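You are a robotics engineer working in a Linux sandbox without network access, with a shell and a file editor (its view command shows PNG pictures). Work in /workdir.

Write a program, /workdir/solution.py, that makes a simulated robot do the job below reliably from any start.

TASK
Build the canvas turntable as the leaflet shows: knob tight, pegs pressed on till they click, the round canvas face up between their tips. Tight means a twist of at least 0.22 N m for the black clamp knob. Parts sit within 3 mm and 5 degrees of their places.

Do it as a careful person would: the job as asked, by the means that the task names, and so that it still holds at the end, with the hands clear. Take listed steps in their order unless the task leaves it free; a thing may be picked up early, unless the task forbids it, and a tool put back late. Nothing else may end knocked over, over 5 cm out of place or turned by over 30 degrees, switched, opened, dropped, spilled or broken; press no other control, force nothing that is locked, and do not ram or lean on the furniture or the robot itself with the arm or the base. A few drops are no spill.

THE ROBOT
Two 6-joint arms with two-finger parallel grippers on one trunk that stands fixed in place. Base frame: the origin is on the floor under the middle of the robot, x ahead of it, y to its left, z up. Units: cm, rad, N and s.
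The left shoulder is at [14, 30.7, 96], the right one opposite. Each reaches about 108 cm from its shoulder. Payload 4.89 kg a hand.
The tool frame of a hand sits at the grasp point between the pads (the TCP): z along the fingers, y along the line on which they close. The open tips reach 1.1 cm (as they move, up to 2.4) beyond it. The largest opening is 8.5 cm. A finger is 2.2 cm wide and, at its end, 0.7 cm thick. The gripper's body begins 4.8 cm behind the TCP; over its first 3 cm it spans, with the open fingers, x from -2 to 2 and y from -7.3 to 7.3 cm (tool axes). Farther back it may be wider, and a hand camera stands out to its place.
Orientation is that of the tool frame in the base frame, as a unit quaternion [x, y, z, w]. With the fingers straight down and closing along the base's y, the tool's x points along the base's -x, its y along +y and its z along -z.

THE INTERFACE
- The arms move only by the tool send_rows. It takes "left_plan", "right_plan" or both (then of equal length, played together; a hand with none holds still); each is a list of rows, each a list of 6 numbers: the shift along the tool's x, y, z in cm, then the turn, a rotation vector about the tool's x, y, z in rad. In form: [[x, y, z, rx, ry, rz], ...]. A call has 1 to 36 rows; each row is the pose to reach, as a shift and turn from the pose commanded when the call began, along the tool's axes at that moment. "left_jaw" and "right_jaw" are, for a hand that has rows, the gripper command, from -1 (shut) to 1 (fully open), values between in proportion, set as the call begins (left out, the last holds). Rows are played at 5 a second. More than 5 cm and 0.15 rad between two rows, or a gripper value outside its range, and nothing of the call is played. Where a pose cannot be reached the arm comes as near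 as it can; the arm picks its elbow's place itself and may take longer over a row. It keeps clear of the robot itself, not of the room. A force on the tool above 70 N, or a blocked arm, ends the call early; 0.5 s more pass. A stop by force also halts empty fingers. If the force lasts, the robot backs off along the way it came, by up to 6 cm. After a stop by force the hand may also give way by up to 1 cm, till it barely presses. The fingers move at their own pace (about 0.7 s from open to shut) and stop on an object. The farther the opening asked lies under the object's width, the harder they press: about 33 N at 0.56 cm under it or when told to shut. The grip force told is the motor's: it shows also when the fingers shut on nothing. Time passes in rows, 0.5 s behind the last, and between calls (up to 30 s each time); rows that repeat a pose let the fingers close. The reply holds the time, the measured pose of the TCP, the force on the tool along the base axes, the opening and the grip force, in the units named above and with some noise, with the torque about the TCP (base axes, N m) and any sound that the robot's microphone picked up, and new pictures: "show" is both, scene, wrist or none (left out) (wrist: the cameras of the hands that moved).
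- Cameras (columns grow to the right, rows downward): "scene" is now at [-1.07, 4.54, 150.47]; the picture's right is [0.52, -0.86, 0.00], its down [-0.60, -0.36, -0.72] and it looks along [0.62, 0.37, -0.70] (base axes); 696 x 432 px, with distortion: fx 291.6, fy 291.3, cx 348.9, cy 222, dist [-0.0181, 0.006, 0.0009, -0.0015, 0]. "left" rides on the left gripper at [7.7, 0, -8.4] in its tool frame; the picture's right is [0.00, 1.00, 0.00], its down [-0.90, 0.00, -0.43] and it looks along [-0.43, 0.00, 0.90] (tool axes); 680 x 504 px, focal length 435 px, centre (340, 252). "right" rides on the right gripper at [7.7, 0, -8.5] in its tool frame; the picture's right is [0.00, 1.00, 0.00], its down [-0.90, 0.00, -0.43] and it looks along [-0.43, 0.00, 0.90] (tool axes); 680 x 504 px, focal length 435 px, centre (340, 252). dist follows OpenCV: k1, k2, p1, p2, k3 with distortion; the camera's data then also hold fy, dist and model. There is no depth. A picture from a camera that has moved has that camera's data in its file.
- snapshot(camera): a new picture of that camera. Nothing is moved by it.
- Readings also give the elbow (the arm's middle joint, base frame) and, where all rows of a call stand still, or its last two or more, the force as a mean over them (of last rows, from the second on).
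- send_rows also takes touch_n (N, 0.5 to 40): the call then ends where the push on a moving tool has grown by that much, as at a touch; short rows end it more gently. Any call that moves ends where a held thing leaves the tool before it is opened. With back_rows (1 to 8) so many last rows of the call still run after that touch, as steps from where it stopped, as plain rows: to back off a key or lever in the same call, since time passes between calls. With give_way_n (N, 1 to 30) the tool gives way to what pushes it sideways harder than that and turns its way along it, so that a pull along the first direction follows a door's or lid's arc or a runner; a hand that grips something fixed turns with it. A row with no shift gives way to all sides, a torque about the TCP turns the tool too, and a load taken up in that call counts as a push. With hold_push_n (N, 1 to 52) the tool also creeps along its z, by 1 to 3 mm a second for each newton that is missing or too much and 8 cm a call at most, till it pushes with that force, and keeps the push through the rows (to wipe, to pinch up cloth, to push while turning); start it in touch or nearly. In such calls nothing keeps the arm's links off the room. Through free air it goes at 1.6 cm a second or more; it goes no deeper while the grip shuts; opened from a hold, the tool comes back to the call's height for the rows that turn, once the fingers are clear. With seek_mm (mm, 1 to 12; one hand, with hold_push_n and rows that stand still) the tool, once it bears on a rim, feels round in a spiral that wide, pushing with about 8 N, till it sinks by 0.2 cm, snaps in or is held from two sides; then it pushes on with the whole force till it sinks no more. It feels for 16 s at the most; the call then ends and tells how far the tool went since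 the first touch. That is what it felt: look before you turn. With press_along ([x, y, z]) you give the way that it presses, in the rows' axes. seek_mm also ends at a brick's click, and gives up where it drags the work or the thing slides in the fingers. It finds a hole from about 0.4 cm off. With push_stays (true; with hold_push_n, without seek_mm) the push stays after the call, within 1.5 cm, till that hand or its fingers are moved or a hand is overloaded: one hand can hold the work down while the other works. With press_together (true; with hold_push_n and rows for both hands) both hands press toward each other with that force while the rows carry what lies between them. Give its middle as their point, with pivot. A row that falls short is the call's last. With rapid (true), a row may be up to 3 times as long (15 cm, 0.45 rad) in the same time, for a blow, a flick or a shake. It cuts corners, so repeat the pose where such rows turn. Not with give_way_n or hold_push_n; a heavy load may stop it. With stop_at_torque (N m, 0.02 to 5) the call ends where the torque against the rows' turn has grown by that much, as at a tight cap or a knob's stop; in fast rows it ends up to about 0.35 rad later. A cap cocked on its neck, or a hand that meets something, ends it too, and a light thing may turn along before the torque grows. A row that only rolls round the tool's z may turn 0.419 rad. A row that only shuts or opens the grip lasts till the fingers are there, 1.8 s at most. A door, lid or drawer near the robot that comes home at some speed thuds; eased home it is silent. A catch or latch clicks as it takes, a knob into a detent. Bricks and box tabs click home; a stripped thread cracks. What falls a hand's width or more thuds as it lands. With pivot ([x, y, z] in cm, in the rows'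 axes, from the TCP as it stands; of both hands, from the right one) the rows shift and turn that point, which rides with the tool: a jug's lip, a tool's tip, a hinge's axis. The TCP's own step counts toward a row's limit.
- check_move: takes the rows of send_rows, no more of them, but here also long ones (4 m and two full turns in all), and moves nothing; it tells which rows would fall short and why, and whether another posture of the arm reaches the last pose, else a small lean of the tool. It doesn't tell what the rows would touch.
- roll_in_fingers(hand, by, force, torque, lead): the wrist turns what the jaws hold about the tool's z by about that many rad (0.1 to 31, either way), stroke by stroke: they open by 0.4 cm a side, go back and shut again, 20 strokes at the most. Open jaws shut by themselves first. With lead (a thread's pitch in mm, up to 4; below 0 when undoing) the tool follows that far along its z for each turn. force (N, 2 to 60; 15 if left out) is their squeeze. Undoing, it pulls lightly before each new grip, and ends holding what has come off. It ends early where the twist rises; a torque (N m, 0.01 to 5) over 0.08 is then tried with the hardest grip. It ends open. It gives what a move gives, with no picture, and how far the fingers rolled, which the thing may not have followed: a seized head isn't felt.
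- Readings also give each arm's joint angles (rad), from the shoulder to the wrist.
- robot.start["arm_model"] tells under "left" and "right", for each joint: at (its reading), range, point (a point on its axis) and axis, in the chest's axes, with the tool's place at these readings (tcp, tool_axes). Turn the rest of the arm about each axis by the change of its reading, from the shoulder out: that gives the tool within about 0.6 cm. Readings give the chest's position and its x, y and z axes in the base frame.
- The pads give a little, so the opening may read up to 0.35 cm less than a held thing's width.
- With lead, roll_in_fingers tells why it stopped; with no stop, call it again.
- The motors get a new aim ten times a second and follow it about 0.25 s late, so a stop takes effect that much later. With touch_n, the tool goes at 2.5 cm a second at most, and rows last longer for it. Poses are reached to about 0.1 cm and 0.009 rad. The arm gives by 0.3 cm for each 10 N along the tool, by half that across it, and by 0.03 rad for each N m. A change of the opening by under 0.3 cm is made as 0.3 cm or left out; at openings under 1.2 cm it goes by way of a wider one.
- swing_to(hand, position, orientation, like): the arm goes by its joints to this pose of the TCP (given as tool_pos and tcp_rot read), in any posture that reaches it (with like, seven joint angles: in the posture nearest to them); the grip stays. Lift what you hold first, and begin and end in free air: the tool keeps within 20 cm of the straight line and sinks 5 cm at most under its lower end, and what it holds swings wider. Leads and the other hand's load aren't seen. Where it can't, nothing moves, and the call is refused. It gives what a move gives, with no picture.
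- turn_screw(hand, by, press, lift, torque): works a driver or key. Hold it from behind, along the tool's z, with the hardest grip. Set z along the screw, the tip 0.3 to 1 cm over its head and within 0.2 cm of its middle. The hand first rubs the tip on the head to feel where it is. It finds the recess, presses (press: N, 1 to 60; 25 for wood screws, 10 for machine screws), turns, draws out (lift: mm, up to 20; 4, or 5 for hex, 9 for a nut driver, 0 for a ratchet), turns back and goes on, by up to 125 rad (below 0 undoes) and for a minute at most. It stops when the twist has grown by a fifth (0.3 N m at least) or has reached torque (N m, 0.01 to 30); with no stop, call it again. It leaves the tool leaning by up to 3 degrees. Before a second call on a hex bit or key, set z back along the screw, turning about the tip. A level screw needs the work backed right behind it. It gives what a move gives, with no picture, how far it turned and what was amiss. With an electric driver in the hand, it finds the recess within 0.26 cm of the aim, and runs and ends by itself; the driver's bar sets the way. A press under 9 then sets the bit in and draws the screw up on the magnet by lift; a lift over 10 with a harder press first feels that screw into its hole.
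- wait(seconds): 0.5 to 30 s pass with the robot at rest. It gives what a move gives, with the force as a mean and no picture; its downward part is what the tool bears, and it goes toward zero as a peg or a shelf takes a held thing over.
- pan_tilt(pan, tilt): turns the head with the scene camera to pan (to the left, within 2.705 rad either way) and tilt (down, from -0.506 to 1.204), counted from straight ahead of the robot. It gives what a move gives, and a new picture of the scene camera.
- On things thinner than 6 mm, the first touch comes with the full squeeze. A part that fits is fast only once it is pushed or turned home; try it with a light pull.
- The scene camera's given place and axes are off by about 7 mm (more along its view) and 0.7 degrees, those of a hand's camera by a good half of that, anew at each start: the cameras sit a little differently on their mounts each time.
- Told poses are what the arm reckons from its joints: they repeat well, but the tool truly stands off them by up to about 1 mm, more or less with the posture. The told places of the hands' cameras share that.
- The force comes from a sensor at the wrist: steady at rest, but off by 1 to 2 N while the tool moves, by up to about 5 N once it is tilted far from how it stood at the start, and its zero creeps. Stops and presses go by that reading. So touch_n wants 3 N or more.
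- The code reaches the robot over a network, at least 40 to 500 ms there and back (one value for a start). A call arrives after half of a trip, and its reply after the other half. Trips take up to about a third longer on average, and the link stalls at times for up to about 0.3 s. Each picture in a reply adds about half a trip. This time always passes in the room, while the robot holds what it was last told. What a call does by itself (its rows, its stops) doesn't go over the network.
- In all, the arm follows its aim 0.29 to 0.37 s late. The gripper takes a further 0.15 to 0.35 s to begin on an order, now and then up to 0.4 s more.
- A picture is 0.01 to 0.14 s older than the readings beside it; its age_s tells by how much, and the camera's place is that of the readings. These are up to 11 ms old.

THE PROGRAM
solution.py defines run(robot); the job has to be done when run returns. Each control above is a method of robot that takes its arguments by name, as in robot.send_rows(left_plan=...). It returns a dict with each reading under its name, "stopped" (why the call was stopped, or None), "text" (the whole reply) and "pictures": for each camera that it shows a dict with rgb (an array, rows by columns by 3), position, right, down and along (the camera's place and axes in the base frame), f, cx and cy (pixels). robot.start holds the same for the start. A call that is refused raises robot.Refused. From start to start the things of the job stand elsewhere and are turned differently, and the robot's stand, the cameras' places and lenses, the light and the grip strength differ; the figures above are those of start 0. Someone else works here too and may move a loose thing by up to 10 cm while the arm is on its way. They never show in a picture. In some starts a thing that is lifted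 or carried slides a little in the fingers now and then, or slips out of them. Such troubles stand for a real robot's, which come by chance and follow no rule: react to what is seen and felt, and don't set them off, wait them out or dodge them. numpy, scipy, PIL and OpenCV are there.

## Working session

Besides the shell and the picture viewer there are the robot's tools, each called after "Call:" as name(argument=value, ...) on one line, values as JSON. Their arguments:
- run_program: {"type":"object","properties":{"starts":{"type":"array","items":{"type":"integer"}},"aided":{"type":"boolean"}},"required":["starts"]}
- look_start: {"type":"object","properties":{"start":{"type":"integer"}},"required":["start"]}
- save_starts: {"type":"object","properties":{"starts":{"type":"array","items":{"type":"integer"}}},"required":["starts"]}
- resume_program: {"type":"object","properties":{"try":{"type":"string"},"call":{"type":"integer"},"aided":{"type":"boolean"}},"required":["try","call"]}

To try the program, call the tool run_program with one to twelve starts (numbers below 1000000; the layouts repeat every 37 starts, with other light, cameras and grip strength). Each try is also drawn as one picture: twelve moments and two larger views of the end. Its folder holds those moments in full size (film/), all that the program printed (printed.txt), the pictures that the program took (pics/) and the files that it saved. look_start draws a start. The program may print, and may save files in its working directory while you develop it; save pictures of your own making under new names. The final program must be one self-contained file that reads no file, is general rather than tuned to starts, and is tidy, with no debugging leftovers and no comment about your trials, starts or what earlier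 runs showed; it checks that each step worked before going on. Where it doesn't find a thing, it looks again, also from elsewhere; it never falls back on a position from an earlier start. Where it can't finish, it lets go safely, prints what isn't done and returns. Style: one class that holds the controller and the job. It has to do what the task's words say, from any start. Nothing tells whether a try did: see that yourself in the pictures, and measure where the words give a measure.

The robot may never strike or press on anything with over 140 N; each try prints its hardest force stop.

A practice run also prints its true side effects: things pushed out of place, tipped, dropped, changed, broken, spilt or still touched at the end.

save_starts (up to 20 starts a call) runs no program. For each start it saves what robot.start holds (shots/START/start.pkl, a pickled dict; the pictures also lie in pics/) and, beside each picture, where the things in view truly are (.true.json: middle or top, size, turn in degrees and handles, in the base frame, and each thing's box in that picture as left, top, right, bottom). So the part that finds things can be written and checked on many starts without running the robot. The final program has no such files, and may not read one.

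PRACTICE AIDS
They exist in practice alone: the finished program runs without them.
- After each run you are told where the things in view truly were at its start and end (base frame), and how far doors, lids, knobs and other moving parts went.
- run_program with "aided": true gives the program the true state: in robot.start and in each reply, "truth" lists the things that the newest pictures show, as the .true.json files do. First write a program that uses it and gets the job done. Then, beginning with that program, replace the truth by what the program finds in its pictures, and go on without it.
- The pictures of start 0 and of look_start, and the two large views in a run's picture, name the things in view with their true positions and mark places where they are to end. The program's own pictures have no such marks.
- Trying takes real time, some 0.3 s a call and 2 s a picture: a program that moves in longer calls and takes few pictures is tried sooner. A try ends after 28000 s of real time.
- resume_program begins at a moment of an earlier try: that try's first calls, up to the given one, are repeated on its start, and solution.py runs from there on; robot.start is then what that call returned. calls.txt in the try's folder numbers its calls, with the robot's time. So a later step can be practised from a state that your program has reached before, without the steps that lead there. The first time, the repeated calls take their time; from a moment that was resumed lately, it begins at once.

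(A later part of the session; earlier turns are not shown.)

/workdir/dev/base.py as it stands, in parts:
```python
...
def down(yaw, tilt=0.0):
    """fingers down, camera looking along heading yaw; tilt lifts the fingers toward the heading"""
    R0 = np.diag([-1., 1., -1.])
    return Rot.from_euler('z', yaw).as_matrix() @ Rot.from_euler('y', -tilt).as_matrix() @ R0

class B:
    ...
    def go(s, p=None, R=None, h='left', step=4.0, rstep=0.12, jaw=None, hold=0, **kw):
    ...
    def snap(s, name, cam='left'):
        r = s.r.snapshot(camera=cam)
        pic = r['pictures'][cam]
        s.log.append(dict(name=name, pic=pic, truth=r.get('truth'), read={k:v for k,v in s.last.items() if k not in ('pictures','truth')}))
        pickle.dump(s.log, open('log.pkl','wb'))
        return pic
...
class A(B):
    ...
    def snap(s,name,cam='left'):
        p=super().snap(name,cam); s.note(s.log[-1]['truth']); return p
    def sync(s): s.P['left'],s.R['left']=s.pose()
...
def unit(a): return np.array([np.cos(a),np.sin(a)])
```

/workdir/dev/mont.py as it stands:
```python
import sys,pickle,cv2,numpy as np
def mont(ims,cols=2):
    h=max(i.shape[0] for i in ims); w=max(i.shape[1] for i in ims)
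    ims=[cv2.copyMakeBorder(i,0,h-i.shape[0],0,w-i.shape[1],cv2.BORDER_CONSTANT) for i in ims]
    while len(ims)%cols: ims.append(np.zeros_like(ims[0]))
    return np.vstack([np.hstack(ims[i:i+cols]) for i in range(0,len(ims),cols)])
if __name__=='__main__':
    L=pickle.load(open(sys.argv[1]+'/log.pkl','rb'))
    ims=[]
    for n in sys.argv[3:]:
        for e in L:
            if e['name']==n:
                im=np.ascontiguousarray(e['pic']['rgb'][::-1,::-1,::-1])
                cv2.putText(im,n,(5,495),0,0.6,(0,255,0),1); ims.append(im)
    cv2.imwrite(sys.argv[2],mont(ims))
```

View /workdir/v.png

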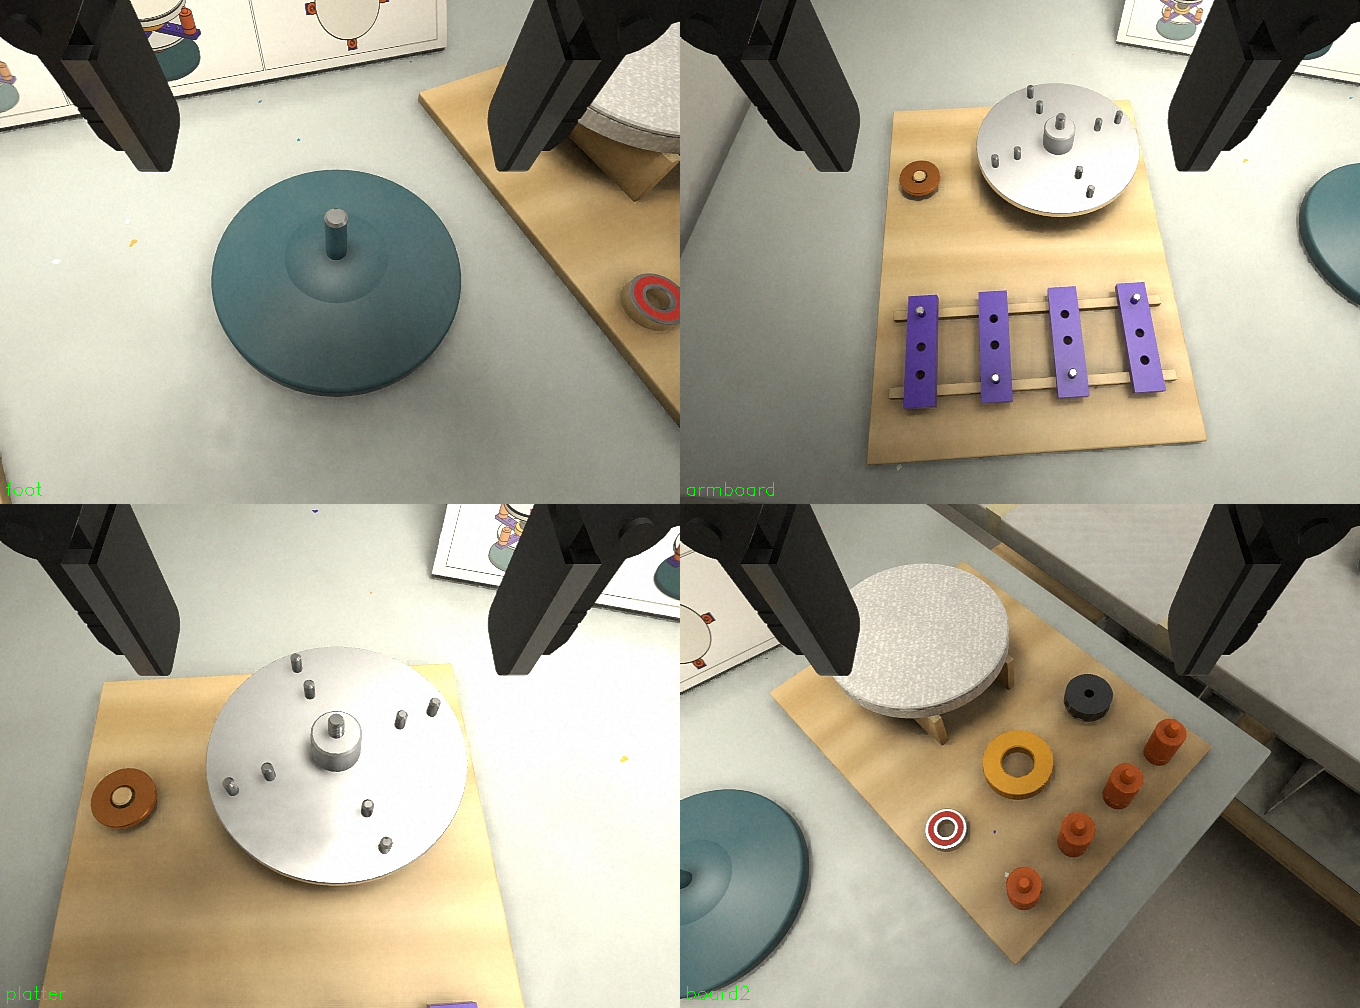

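View /workdir/v2.png

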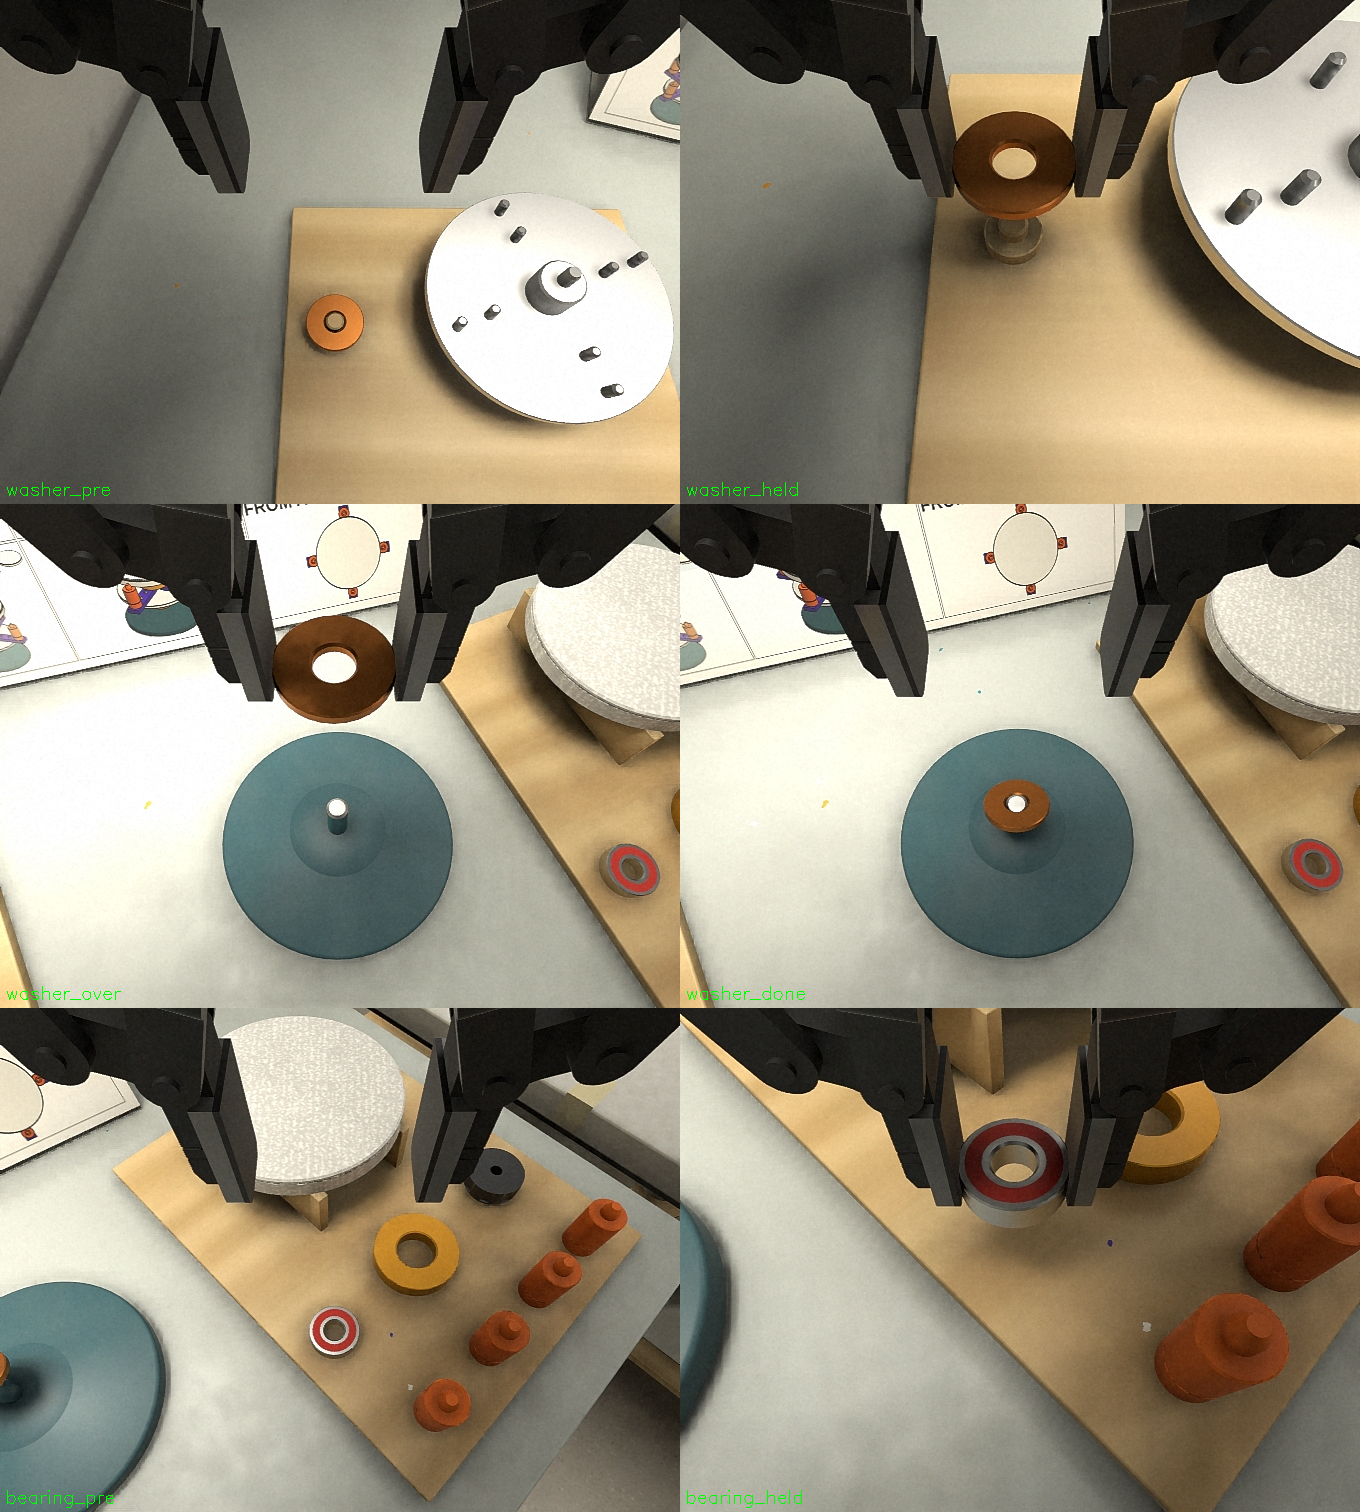

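```bash
cd /workdir; python3 dev/mont.py runs/007_start0 v.png platter_pre platter_held platter_done arm0_pre arm0_held arm0_over; python3 dev/mont.py runs/007_start0 v2.png arm0_pushed arm3_done ring_held ring_over knob_held knob_over; python3 dev/mont.py runs/009_start0 v3.png peg0_pre peg0_held peg0_in peg0_pushed peg3_held pegs_done
```

```text
(no output)
```

View /workdir/v.png

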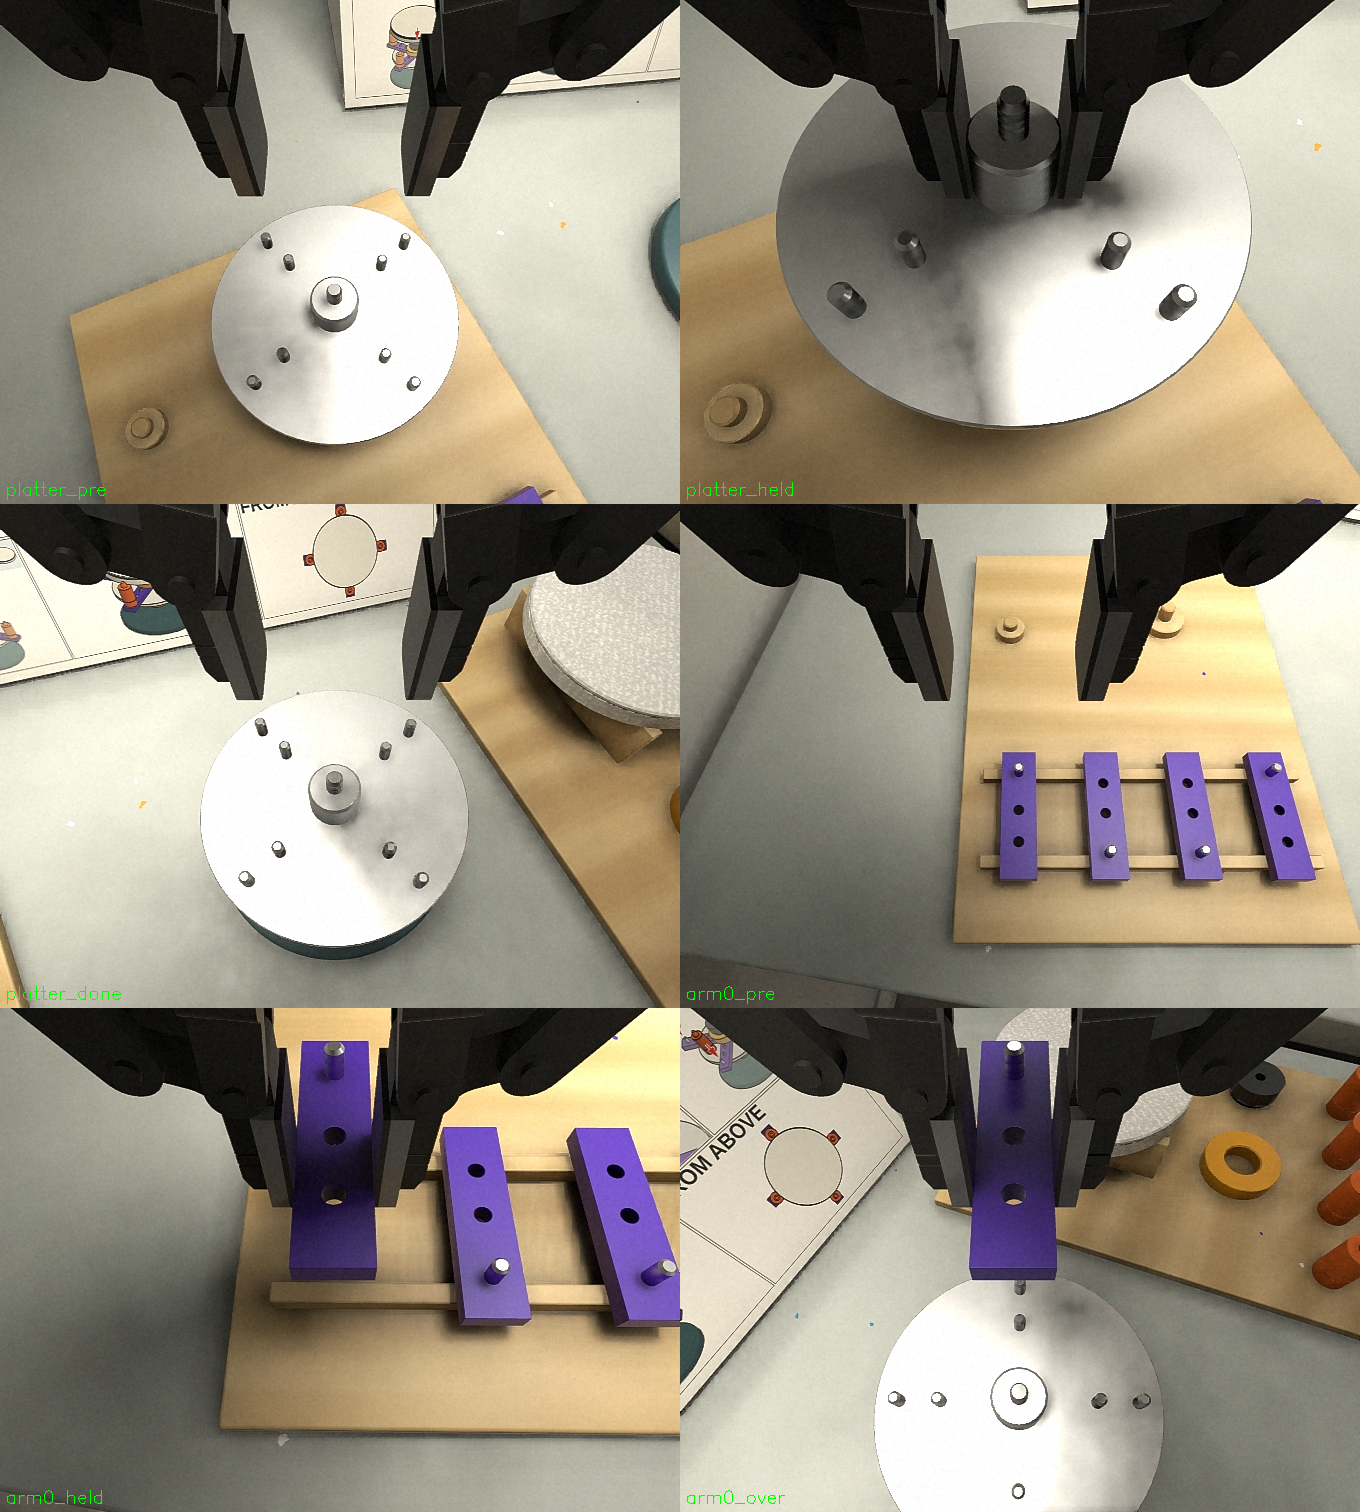

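View /workdir/v2.png

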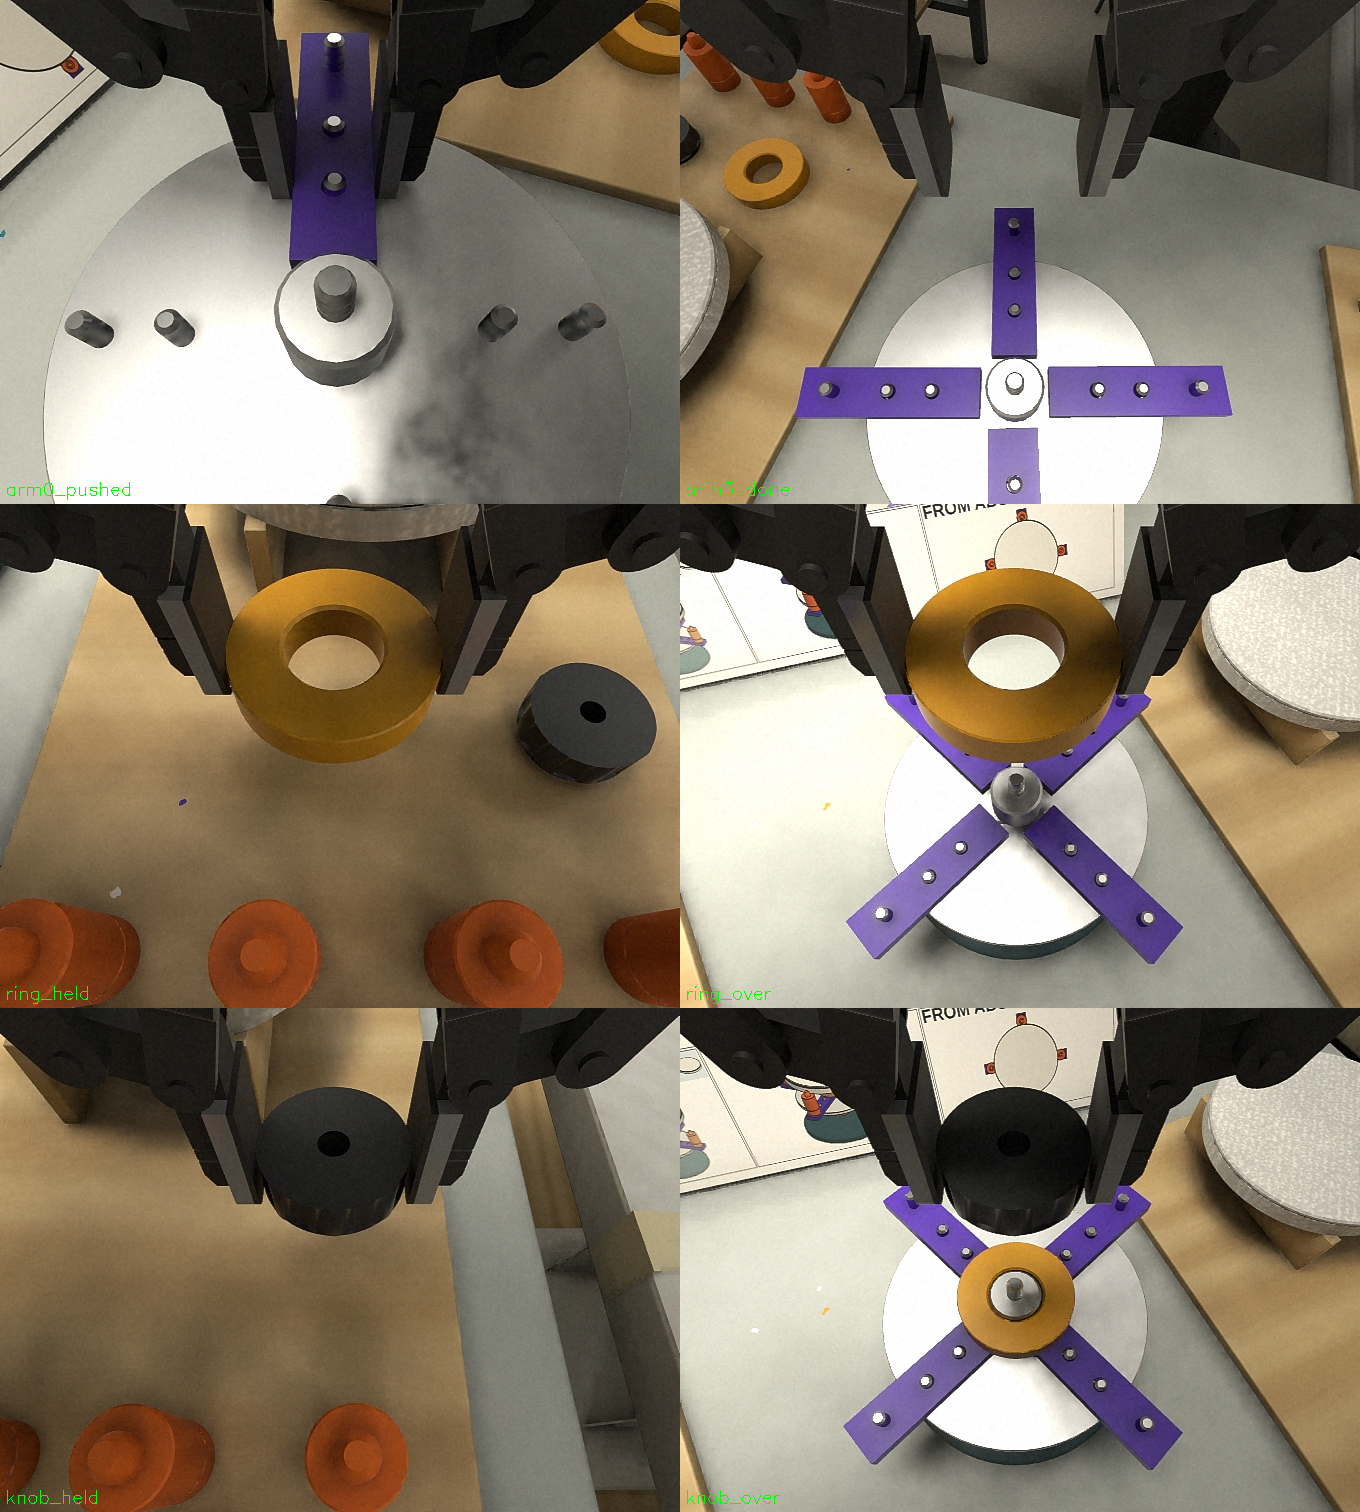

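View /workdir/v3.png

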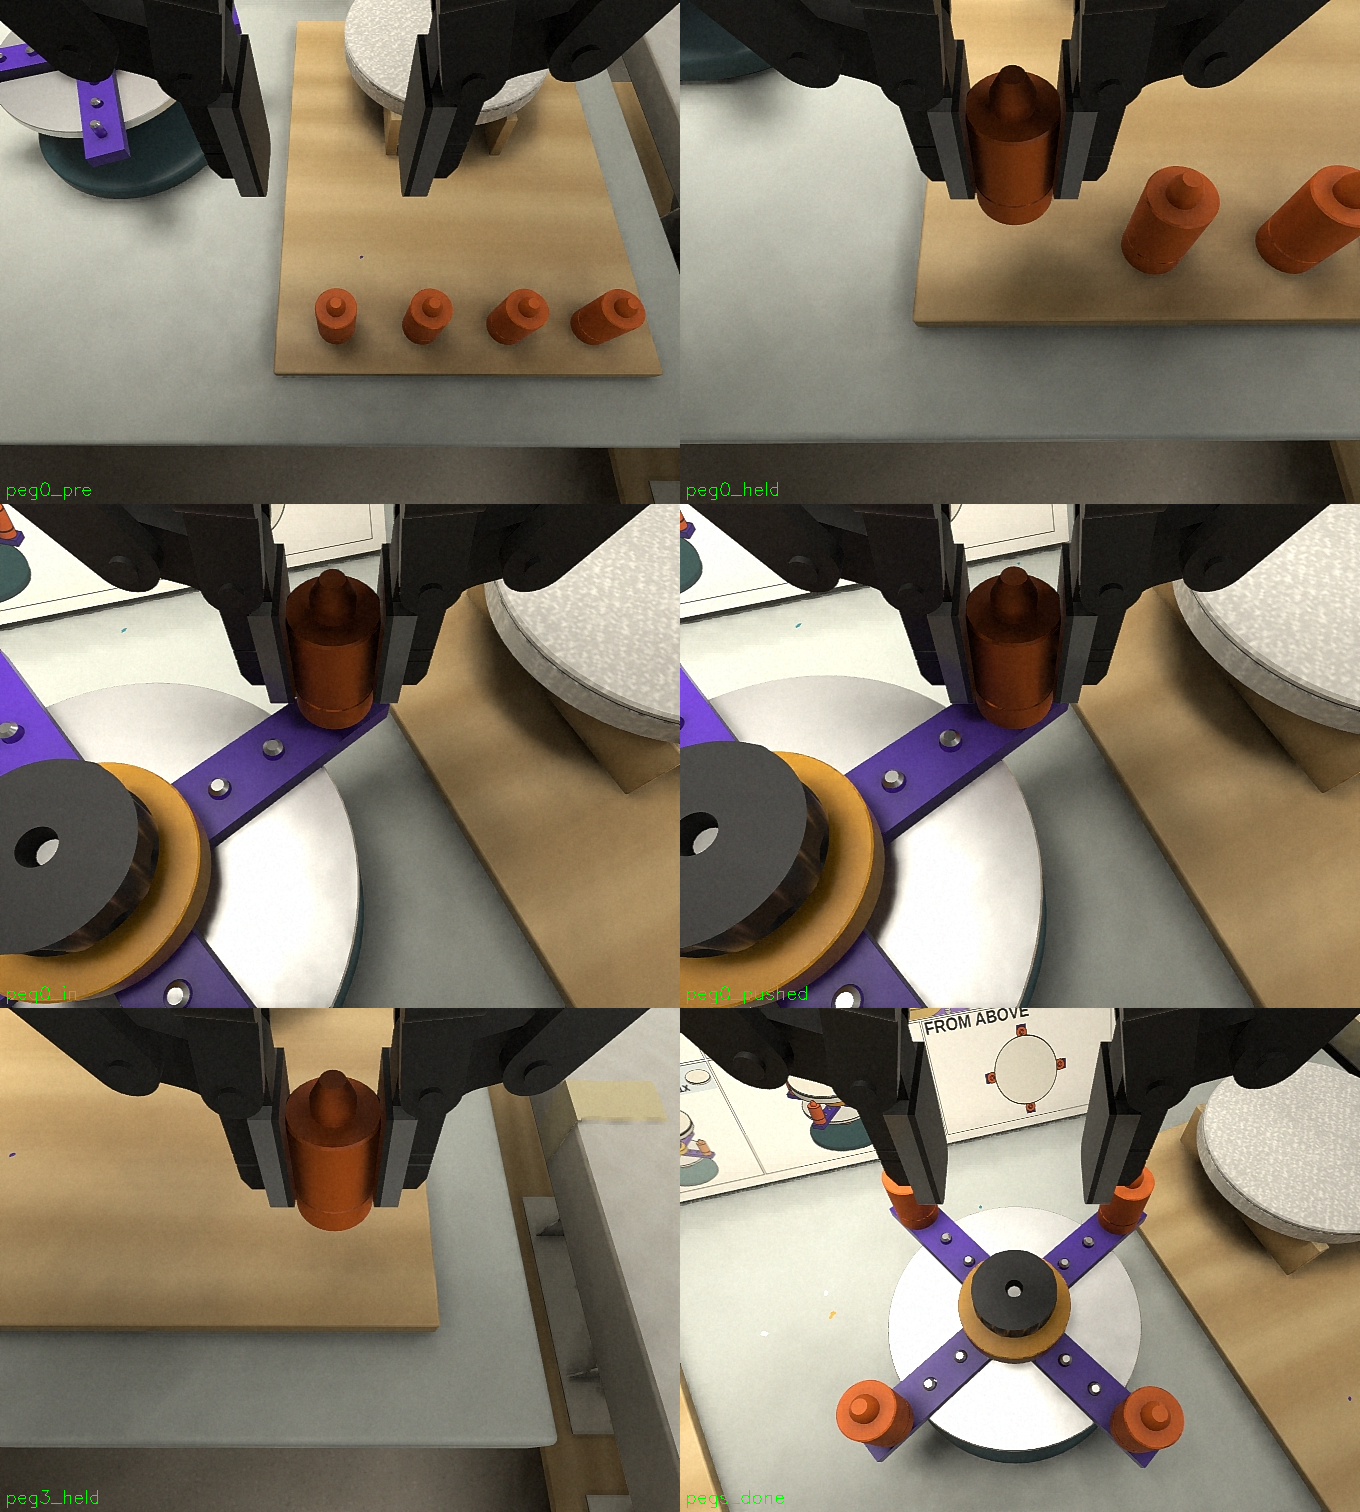

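```bash
cd /workdir; cut -c1-190 runs/007_start0/printed.txt | grep -v truth | head -50; python3 - <<'E'
import pickle,numpy as np
for i in range(37):
    s=pickle.load(open(f'shots/{i}/start.pkl','rb'))
    p=s['pictures']['left']; sc=s['pictures']['scene']
    al=np.array(sc['along']); o=np.array(sc['position']); aim=o+al*(74-o[2])/al[2]
    if i%3==0: print(i,[k for k in p if k not in('rgb','position','right','down','along')],p['f'],p['cx'],p['cy'],aim.round(1))
    assert 'dist' not in p
print([k for k in s])
E
```

```text
washer shut t 13.5 [40.89, 81.07, 77.86] [-0.454, 0.891, 0.0, -0.002] F [0.4, -0.1, -0.1] M [0.0, 0.02, 0.02] w 3.58 32.6 []
washer at t 27.1 [68.89, 50.56, 83.09] [-0.175, 0.985, 0.0, -0.002] F [0.2, -0.4, -1.2] M [0.05, 0.02, 0.01] w 3.55 32.2 []
insert t 29.2 [68.91, 50.56, 82.35] [-0.175, 0.985, 0.0, -0.002] F [0.6, -0.2, -0.3] M [0.03, 0.08, 0.01] w 3.55 32.3 ["stopped in row 5 (left hand): the force on the tool changed by as much
push (seat 79.21) t 31.4 [68.94, 50.55, 82.05] [-0.176, 0.984, 0.001, -0.001] F [-1.6, -0.7, 9.8] M [0.08, 0.11, 0.06] w 3.52 31.0 []
bearing shut t 50.7 [72.85, 32.46, 77.39] [-0.001, 1.0, 0.001, -0.001] F [0.3, -0.2, 0.2] M [0.0, 0.04, 0.02] w 3.07 32.3 []
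bearing at t 63.3 [68.89, 50.52, 83.4] [-0.17, 0.985, -0.003, 0.0] F [-0.1, -0.5, -0.6] M [0.08, -0.04, 0.02] w 3.07 33.2 []
insert t 65.0 [68.89, 50.54, 82.84] [-0.17, 0.985, -0.003, 0.0] F [-0.6, -0.4, -0.2] M [0.01, -0.05, 0.01] w 3.07 32.6 ["stopped in row 4 (left hand): the force on the tool changed by as muc
push (seat 79.85) t 67.3 [68.87, 50.53, 80.57] [-0.17, 0.985, -0.002, 0.001] F [0.3, -0.5, -0.9] M [0.07, 0.05, 0.02] w 3.07 32.5 []
platter shut t 86.1 [51.4, 74.66, 81.08] [-0.251, 0.968, 0.0, 0.001] F [-0.6, -0.1, 0.0] M [0.01, -0.06, 0.02] w 2.53 33.3 []
platter at t 97.5 [68.81, 50.51, 86.35] [-0.174, 0.985, -0.002, 0.002] F [0.2, -0.2, -4.1] M [0.03, 0.01, 0.01] w 2.53 33.1 []
insert t 100.8 [68.84, 50.51, 83.82] [-0.174, 0.985, -0.002, 0.002] F [0.4, 0.3, -2.8] M [0.02, -0.06, 0.01] w 2.53 32.7 ["stopped in row 10 (left hand): the force on the tool changed by as 
push (seat 83.80) t 103.0 [68.87, 50.5, 83.81] [-0.174, 0.985, -0.001, 0.002] F [-3.0, -0.1, 8.5] M [0.03, 0.05, 0.02] w 2.53 32.9 []
disc top 81.2
arm0 shut t 123.5 [31.67, 67.58, 78.06] [-0.456, 0.89, 0.002, -0.002] F [0.3, 0.1, -0.6] M [0.0, 0.03, 0.01] w 2.21 32.6 []
arm0 at t 138.0 [73.28, 48.55, 85.21] [0.216, 0.976, -0.002, 0.002] F [0.2, -0.4, -1.3] M [0.06, 0.03, 0.01] w 2.21 33.0 []
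insert t 140.8 [73.31, 48.56, 83.6] [0.215, 0.977, -0.002, 0.001] F [-0.7, -0.2, 0.3] M [0.06, -0.02, 0.01] w 2.21 32.8 ["stopped in row 7 (left hand): the force on the tool changed by as mu
push (seat 83.65) t 143.1 [73.34, 48.51, 83.53] [0.216, 0.976, 0.001, 0.001] F [0.5, -0.2, 11.3] M [0.17, 0.22, 0.0] w 2.21 33.0 []
arm1 shut t 165.5 [37.18, 65.77, 78.12] [-0.453, 0.891, 0.0, 0.002] F [0.1, -0.3, 0.3] M [0.04, 0.0, 0.0] w 2.21 32.8 []
arm1 at t 181.8 [70.86, 54.92, 85.25] [0.838, 0.546, 0.0, -0.003] F [0.4, -0.3, -0.8] M [0.03, 0.04, 0.01] w 2.21 33.2 []
insert t 184.4 [70.92, 54.89, 83.63] [0.838, 0.546, 0.001, -0.002] F [-0.6, -0.4, 0.8] M [-0.01, -0.08, 0.0] w 2.21 33.0 ["stopped in row 7 (left hand): the force on the tool changed by as m
push (seat 83.65) t 186.7 [70.96, 54.91, 83.58] [0.839, 0.545, -0.003, 0.0] F [-1.8, -0.1, 10.9] M [-0.24, 0.14, -0.06] w 2.21 33.2 []
arm2 shut t 210.9 [41.48, 62.6, 78.15] [-0.456, 0.89, 0.001, -0.002] F [0.1, -0.7, -0.7] M [0.08, -0.02, 0.01] w 2.21 33.1 []
arm2 at t 224.8 [64.67, 52.6, 85.29] [0.226, 0.974, 0.0, -0.001] F [0.1, 0.1, -0.6] M [-0.01, 0.01, 0.0] w 2.21 32.6 []
insert t 226.6 [64.64, 52.61, 84.82] [0.226, 0.974, 0.0, -0.001] F [-0.2, 0.2, -0.8] M [-0.03, -0.03, 0.0] w 2.21 33.0 ["stopped in row 4 (left hand): the force on the tool changed by as muc
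push (seat 83.65) t 228.8 [64.56, 52.68, 83.56] [0.226, 0.974, 0.0, -0.005] F [-5.6, -0.3, 11.8] M [0.18, 0.34, 0.01] w 2.21 32.7 []
arm3 shut t 250.7 [44.74, 57.84, 78.16] [-0.455, 0.891, -0.002, -0.001] F [0.3, -0.6, -0.6] M [0.09, 0.01, 0.01] w 2.21 32.9 []
arm3 at t 267.0 [66.82, 46.26, 85.31] [0.849, 0.528, -0.004, -0.001] F [0.0, -0.7, -1.0] M [0.1, -0.02, 0.0] w 2.21 32.5 []
insert t 269.8 [66.87, 46.25, 83.66] [0.85, 0.528, 0.0, -0.001] F [0.0, -0.7, 0.3] M [0.09, 0.02, 0.01] w 2.21 33.0 ["stopped in row 7 (left hand): the force on the tool changed by as much a
push (seat 83.65) t 272.0 [66.86, 46.2, 83.61] [0.849, 0.528, 0.005, -0.004] F [-2.4, -1.7, 10.8] M [0.31, -0.02, 0.09] w 2.21 32.5 []
ring shut t 296.5 [78.44, 27.03, 77.05] [-0.384, 0.923, -0.002, 0.004] F [0.1, 0.0, 3.3] M [0.05, 0.1, 0.01] w 5.79 32.9 []
ring at t 307.6 [68.93, 50.46, 87.09] [-0.174, 0.985, -0.001, 0.002] F [-0.2, -0.1, -0.9] M [0.02, -0.04, 0.0] w 5.76 32.3 []
insert t 311.2 [68.93, 50.49, 84.1] [-0.174, 0.985, -0.001, 0.002] F [0.0, -0.1, 0.5] M [0.02, -0.01, 0.0] w 5.76 31.5 ["stopped in row 12 (left hand): the force on the tool changed by as mu
push (seat 84.09) t 313.5 [68.96, 50.49, 84.09] [-0.173, 0.985, -0.001, 0.0] F [-3.4, -0.7, 13.1] M [-0.02, 0.06, -0.01] w 5.76 31.7 []
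knob shut t 333.2 [84.56, 20.8, 77.48] [-0.382, 0.924, -0.001, 0.003] F [0.1, -0.9, 0.3] M [0.15, 0.0, 0.02] w 4.19 33.1 []
knob at t 345.6 [68.89, 50.43, 87.68] [-0.173, 0.985, -0.001, -0.001] F [0.2, -0.4, -1.1] M [0.05, 0.01, 0.01] w 4.19 32.5 []
insert t 347.4 [68.92, 50.47, 86.73] [-0.173, 0.985, 0.0, -0.001] F [-0.6, 0.0, -0.2] M [0.07, 0.01, 0.01] w 4.19 32.8 []
push (seat 87.10) t 349.7 [68.87, 50.5, 86.56] [-0.173, 0.985, 0.0, -0.001] F [-2.1, -1.0, 4.1] M [0.16, -0.01, 0.01] w 4.19 32.6 []
roll t 380.8 [68.88, 50.54, 86.51] [-0.179, 0.984, -0.002, -0.003] F [-0.2, -0.4, -0.2] M [0.07, -0.05, 0.01] w 6.21 0.1 ['fingers rolled: 6.283', 'strokes: 4']
roll t 413.1 [68.92, 50.59, 86.52] [-0.182, 0.983, -0.002, -0.006] F [0.3, -0.4, -0.4] M [0.05, 0.03, 0.0] w 6.21 0.0 ['fingers rolled: 6.283', 'strokes: 4']
roll t 445.7 [68.92, 50.6, 86.52] [-0.182, 0.983, -0.004, -0.01] F [-0.3, -0.5, -0.9] M [0.06, -0.04, -0.01] w 6.21 0.0 ['fingers rolled: 6.283', 'strokes: 4']
0 ['f', 'cx', 'cy', 'age_s'] 435.4 340.0 252.0 [66.7 45.3 74. ]
3 ['f', 'cx', 'cy', 'age_s'] 435.4 340.0 252.0 [51.  44.3 74. ]
6 ['f', 'cx', 'cy', 'age_s'] 435.4 340.0 252.0 [55.6 57.7 74. ]
9 ['f', 'cx', 'cy', 'age_s'] 435.4 340.0 252.0 [57.4 54.1 74. ]
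12 ['f', 'cx', 'cy', 'age_s'] 435.4 340.0 252.0 [62.9 46.  74. ]
15 ['f', 'cx', 'cy', 'age_s'] 435.4 340.0 252.0 [59.5 58.9 74. ]
18 ['f', 'cx', 'cy', 'age_s'] 435.4 340.0 252.0 [50.5 51.6 74. ]
21 ['f', 'cx', 'cy', 'age_s'] 435.4 340.0 252.0 [65.3 54.9 74. ]
24 ['f', 'cx', 'cy', 'age_s'] 435.4 340.0 252.0 [67.6 61.6 74. ]
27 ['f', 'cx', 'cy', 'age_s'] 435.4 340.0 252.0 [69.  52.1 74. ]
30 ['f', 'cx', 'cy', 'age_s'] 435.4 340.0 252.0 [64.1 65.6 74. ]
33 ['f', 'cx', 'cy', 'age_s'] 435.4 340.0 252.0 [66.7 52.5 74. ]
36 ['f', 'cx', 'cy', 'age_s'] 435.4 340.0 252.0 [59.8 51.9 74. ]
['stopped', 'text', 'clock', 'left_tool_pos', 'left_tcp_rot', 'left_ft_force', 'left_moment', 'left_opening', 'left_grasp_force', 'left_joint angles', 'left_elbow', 'right_tool_pos', 'right_tcp_rot', 'right_ft_force', 'right_moment', 'right_opening', 'right_grasp_force', 'right_joint angles', 'right_elbow', 'chest position', 'chest axes', 'head pan, tilt', 'pictures', 'arm_model']
```

```bash
cd /workdir; cut -c1-170 runs/006_start0/printed.txt | head -16; python3 - <<'E'
import pickle
L=pickle.load(open('runs/007_start0/log.pkl','rb'))
for x in L[3]['truth']: print(x)
print(L[3]['read']['text'])
E
```

```text
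<class 'list'> ['stopped', 'text', 'clock', 'left_tool_pos', 'left_tcp_rot', 'left_ft_force', 'left_moment', 'left_opening', 'left_grasp_force', 'left_joint angles', 'lef
 t 2.0 [54.96, 55.03, 94.95] [-0.257, 0.966, -0.002, -0.001] F [-0.2, -0.2, -0.3] M [0.03, -0.04, 0.01] w 8.51 0.1 None []
corr t 3.5 [55.07, 55.0, 94.99] [-0.26, 0.965, 0.003, 0.003] F [-0.5, 0.2, -0.1] M [-0.03, -0.08, 0.0] w 8.51 0.0 None []
corr t 4.9 [54.98, 54.94, 95.0] [-0.261, 0.965, 0.001, -0.001] F [0.1, -0.5, -0.7] M [0.07, 0.01, 0.0] w 8.51 0.1 None []
corr t 6.4 [55.02, 55.11, 95.02] [-0.256, 0.967, -0.003, 0.0] F [0.0, -0.4, -0.5] M [0.06, -0.01, 0.01] w 8.51 0.1 None []
still t 7.9 [55.02, 55.1, 95.02] [-0.256, 0.967, -0.003, 0.0] F [0.1, -0.3, -0.2] M [0.04, 0.0, 0.01] w 8.51 0.0 None []
still t 9.4 [55.02, 55.1, 95.02] [-0.256, 0.967, -0.003, 0.0] F [0.0, -0.4, -0.3] M [0.05, -0.01, 0.01] w 8.51 0.0 None []
still t 10.8 [55.02, 55.1, 95.02] [-0.256, 0.967, -0.003, 0.0] F [0.1, -0.4, -0.4] M [0.04, 0.0, 0.01] w 8.51 0.0 None []
0.03 t 12.2 [55.02, 55.1, 95.02] [-0.256, 0.967, -0.003, 0.0] F [0.1, -0.3, -0.5] M [0.04, -0.01, 0.01] w 8.51 0.2 None []
0.03 t 13.7 [55.02, 55.1, 95.02] [-0.256, 0.967, -0.003, 0.0] F [0.3, -0.3, -0.4] M [0.04, 0.02, 0.01] w 8.51 0.0 None []
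0.03 t 15.1 [55.14, 55.07, 94.99] [-0.256, 0.967, -0.003, 0.0] F [0.2, -0.2, -0.7] M [0.03, 0.01, 0.02] w 8.51 0.1 None []
-0.03 t 16.6 [55.06, 54.99, 95.01] [-0.256, 0.967, -0.003, 0.0] F [0.6, -0.2, -0.6] M [0.03, 0.08, 0.01] w 8.51 0.0 None []
-0.03 t 18.1 [55.0, 55.09, 95.01] [-0.256, 0.967, -0.003, 0.0] F [0.4, -0.2, -0.3] M [0.02, 0.05, 0.0] w 8.51 0.1 None []
-0.03 t 19.5 [55.0, 55.09, 95.01] [-0.256, 0.967, -0.003, 0.0] F [0.5, 0.0, -0.3] M [-0.01, 0.06, 0.01] w 8.51 0.1 None []
dict_keys(['stopped', 'text', 'taken', 'truth', 'pictures'])
washer down t 30.4 [40.99, 81.13, 77.97] [-0.456, 0.89, 0.002, 0.0] F [0.1, -0.5, 0.0] M [0.07, 0.01, 0.01] w 5.06 0.1 None []
{'name': 'turntable foot', 'centre': [68.9, 50.5, 77.2], 'size': [15.0, 15.0, 6.4], 'yaw': -70.0, 'tilt': 0, 'foot_top_z': [74.0, 80.4]}
{'name': 'bronze thrust washer', 'centre': [68.9, 50.5, 80.2], 'size': [3.6, 3.6, 0.4], 'yaw': -81.0, 'tilt': 24, 'foot_top_z': [79.2, 81.2]}
{'name': 'ball bearing', 'centre': [72.8, 32.5, 75.4], 'size': [3.2, 3.2, 1.0], 'yaw': -45.0, 'tilt': 0, 'foot_top_z': [74.9, 75.9]}
{'name': 'aluminium platter', 'centre': [51.4, 74.6, 78.7], 'size': [14.0, 14.0, 6.1], 'yaw': -16.0, 'tilt': 0, 'foot_top_z': [75.7, 81.8]}
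{'name': 'purple turntable arm', 'centre': [40.9, 61.8, 76.6], 'size': [8.2, 2.2, 1.8], 'yaw': -126.0, 'tilt': 0, 'foot_top_z': [75.7, 77.5]}
{'name': 'purple turntable arm', 'centre': [45.3, 58.6, 76.6], 'size': [8.2, 2.2, 1.8], 'yaw': 54.0, 'tilt': 0, 'foot_top_z': [75.7, 77.5]}
{'name': 'yellow clamp ring', 'centre': [78.4, 27.0, 75.5], 'size': [5.8, 5.8, 1.2], 'yaw': -45.0, 'tilt': 0, 'foot_top_z': [74.9, 76.1]}
{'name': 'round blank canvas', 'centre': [88.4, 35.3, 79.7], 'size': [15.2, 15.2, 1.6], 'yaw': -45.0, 'tilt': 0, 'foot_top_z': [78.9, 80.5]}
{'name': 'black clamp knob', 'centre': [84.5, 20.8, 75.8], 'size': [4.2, 4.2, 1.8], 'yaw': -45.0, 'tilt': 0, 'foot_top_z': [74.9, 76.7]}
{'name': 'orange canvas peg', 'centre': [68.2, 26.6, 77.2], 'size': [2.4, 2.4, 4.7], 'yaw': -45.0, 'tilt': 0, 'foot_top_z': [74.9, 79.6]}
{'name': 'orange canvas peg', 'centre': [72.0, 22.8, 77.2], 'size': [2.4, 2.4, 4.7], 'yaw': -45.0, 'tilt': 0, 'foot_top_z': [74.9, 79.6]}
{'name': 'orange canvas peg', 'centre': [75.8, 18.9, 77.2], 'size': [2.4, 2.4, 4.7], 'yaw': -45.0, 'tilt': 0, 'foot_top_z': [74.9, 79.6]}
{'name': 'orange canvas peg', 'centre': [79.6, 15.1, 77.2], 'size': [2.4, 2.4, 4.7], 'yaw': -45.0, 'tilt': 0, 'foot_top_z': [74.9, 79.6]}
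{'name': 'canvas board', 'centre': [83.1, 30.0, 76.4], 'size': [24.0, 32.0, 4.9], 'yaw': -45.0, 'tilt': 0, 'foot_top_z': [74.0, 78.9]}
{'name': 'turntable leaflet', 'centre': [88.4, 71.7, 87.3], 'size': [42.0, 19.3, 26.5], 'yaw': -54.0, 'tilt': 0, 'foot_top_z': [74.0, 100.5]}
{'name': 'arm board', 'centre': [43.8, 70.3, 75.4], 'size': [24.0, 32.0, 2.9], 'yaw': -36.0, 'tilt': 0, 'foot_top_z': [74.0, 76.9]}
clock: 31.4
left_tool_pos: [68.94, 50.55, 82.05]
left_tcp_rot: [-0.176, 0.984, 0.001, -0.001]
left_ft_force: [-1.6, -0.7, 9.8]
left_mean force: [-1.91, -0.92, 8.77]
left_moment: [0.08, 0.11, 0.06]
left_opening: 3.52
left_grasp_force: 31.0
left_joint angles: [-0.347, 0.56, 0.0, 1.726, 2.285, 1.573, 0.007]
left_elbow: [27.48, 49.01, 131.99]
right_tool_pos: [47.08, 5.48, 106.78]
right_tcp_rot: [0.0, 1.0, 0.0, 0.001]
right_ft_force: [0.5, -0.7, 0.6]
right_mean force: [0.41, -0.54, 0.64]
right_moment: [0.11, 0.08, -0.01]
right_opening: 8.51
right_grasp_force: 0.0
right_joint angles: [0.642, 0.3, 0.0, 1.414, 1.714, 1.573, 0.644]
right_elbow: [15.68, -33.9, 136.6]
left joints allow a turn about the tool's z of: [2.967, -2.967]
chest position: [-0.01, -0.02, 95.98]
chest axes: [[1.0, 0.0, 0.0003], [0.0, 1.0, 0.0002], [-0.0003, -0.0002, 1.0]]
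head pan, tilt: [0.543, 0.768]
```

```bash
cd /workdir; cat > dev/e8.py <<'E'
def run(robot):
    b = A(robot); r = np.radians
    sc=robot.start['pictures']['scene']; o=np.array(sc['position']); al=np.array(sc['along']); aim=o+al*(74-o[2])/al[2]
    hd=np.arctan2(aim[1],aim[0]); t=unit(hd+np.pi/2)
    def view(name,xy,hd,height,ahead,lean=0):
        R=down(hd,lean); cam=np.r_[xy-ahead*unit(hd),74+height]
        b.sync(); b.go(cam-R@[7.7,0,-8.4],R,hold=1); print(name,b.last['clock'],b.last['left_tool_pos'],b.last['left_joint angles'],b.last['stopped']); b.snap(name)
    view('s0',aim[:2],hd,48,0,r(-13))
    F=np.array(b.T['foot'][0]['centre'][:2]); hd=np.arctan2(F[1],F[0]); t=unit(hd+np.pi/2)
    view('s1',F-24*t,hd,48,0,r(-13))
    view('s2',F+24*t,hd,48,0,r(-13))
    C=np.mean([a['centre'][:2] for a in b.T['arm']],0); h0=np.arctan2(C[1]-42,C[0]-6)+np.arcsin(13.3/np.hypot(C[1]-42,C[0]-6))
    for i,(dh,H) in enumerate(((0,30),(75,34),(150,21),(0,19),(-75,26),(-150,30))):
        view(f'c{i}',C,h0+r(dh),H,.25*H)
    view('washer',np.array(b.T['washer'][0]['centre'][:2]),h0,24,5)
    view('platter',np.array(b.T['platter'][0]['centre'][:2]),r(35),28,6)
    view('foot',F,r(20),26,4)
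    view('small',np.array(b.T['ring'][0]['centre'][:2]),r(45),26,11)
    view('canvas',np.array(b.T['canvas'][0]['centre'][:2]),r(10),32,7)
E
cat dev/base.py dev/e8.py > solution.py
```

```text
(no output)
```

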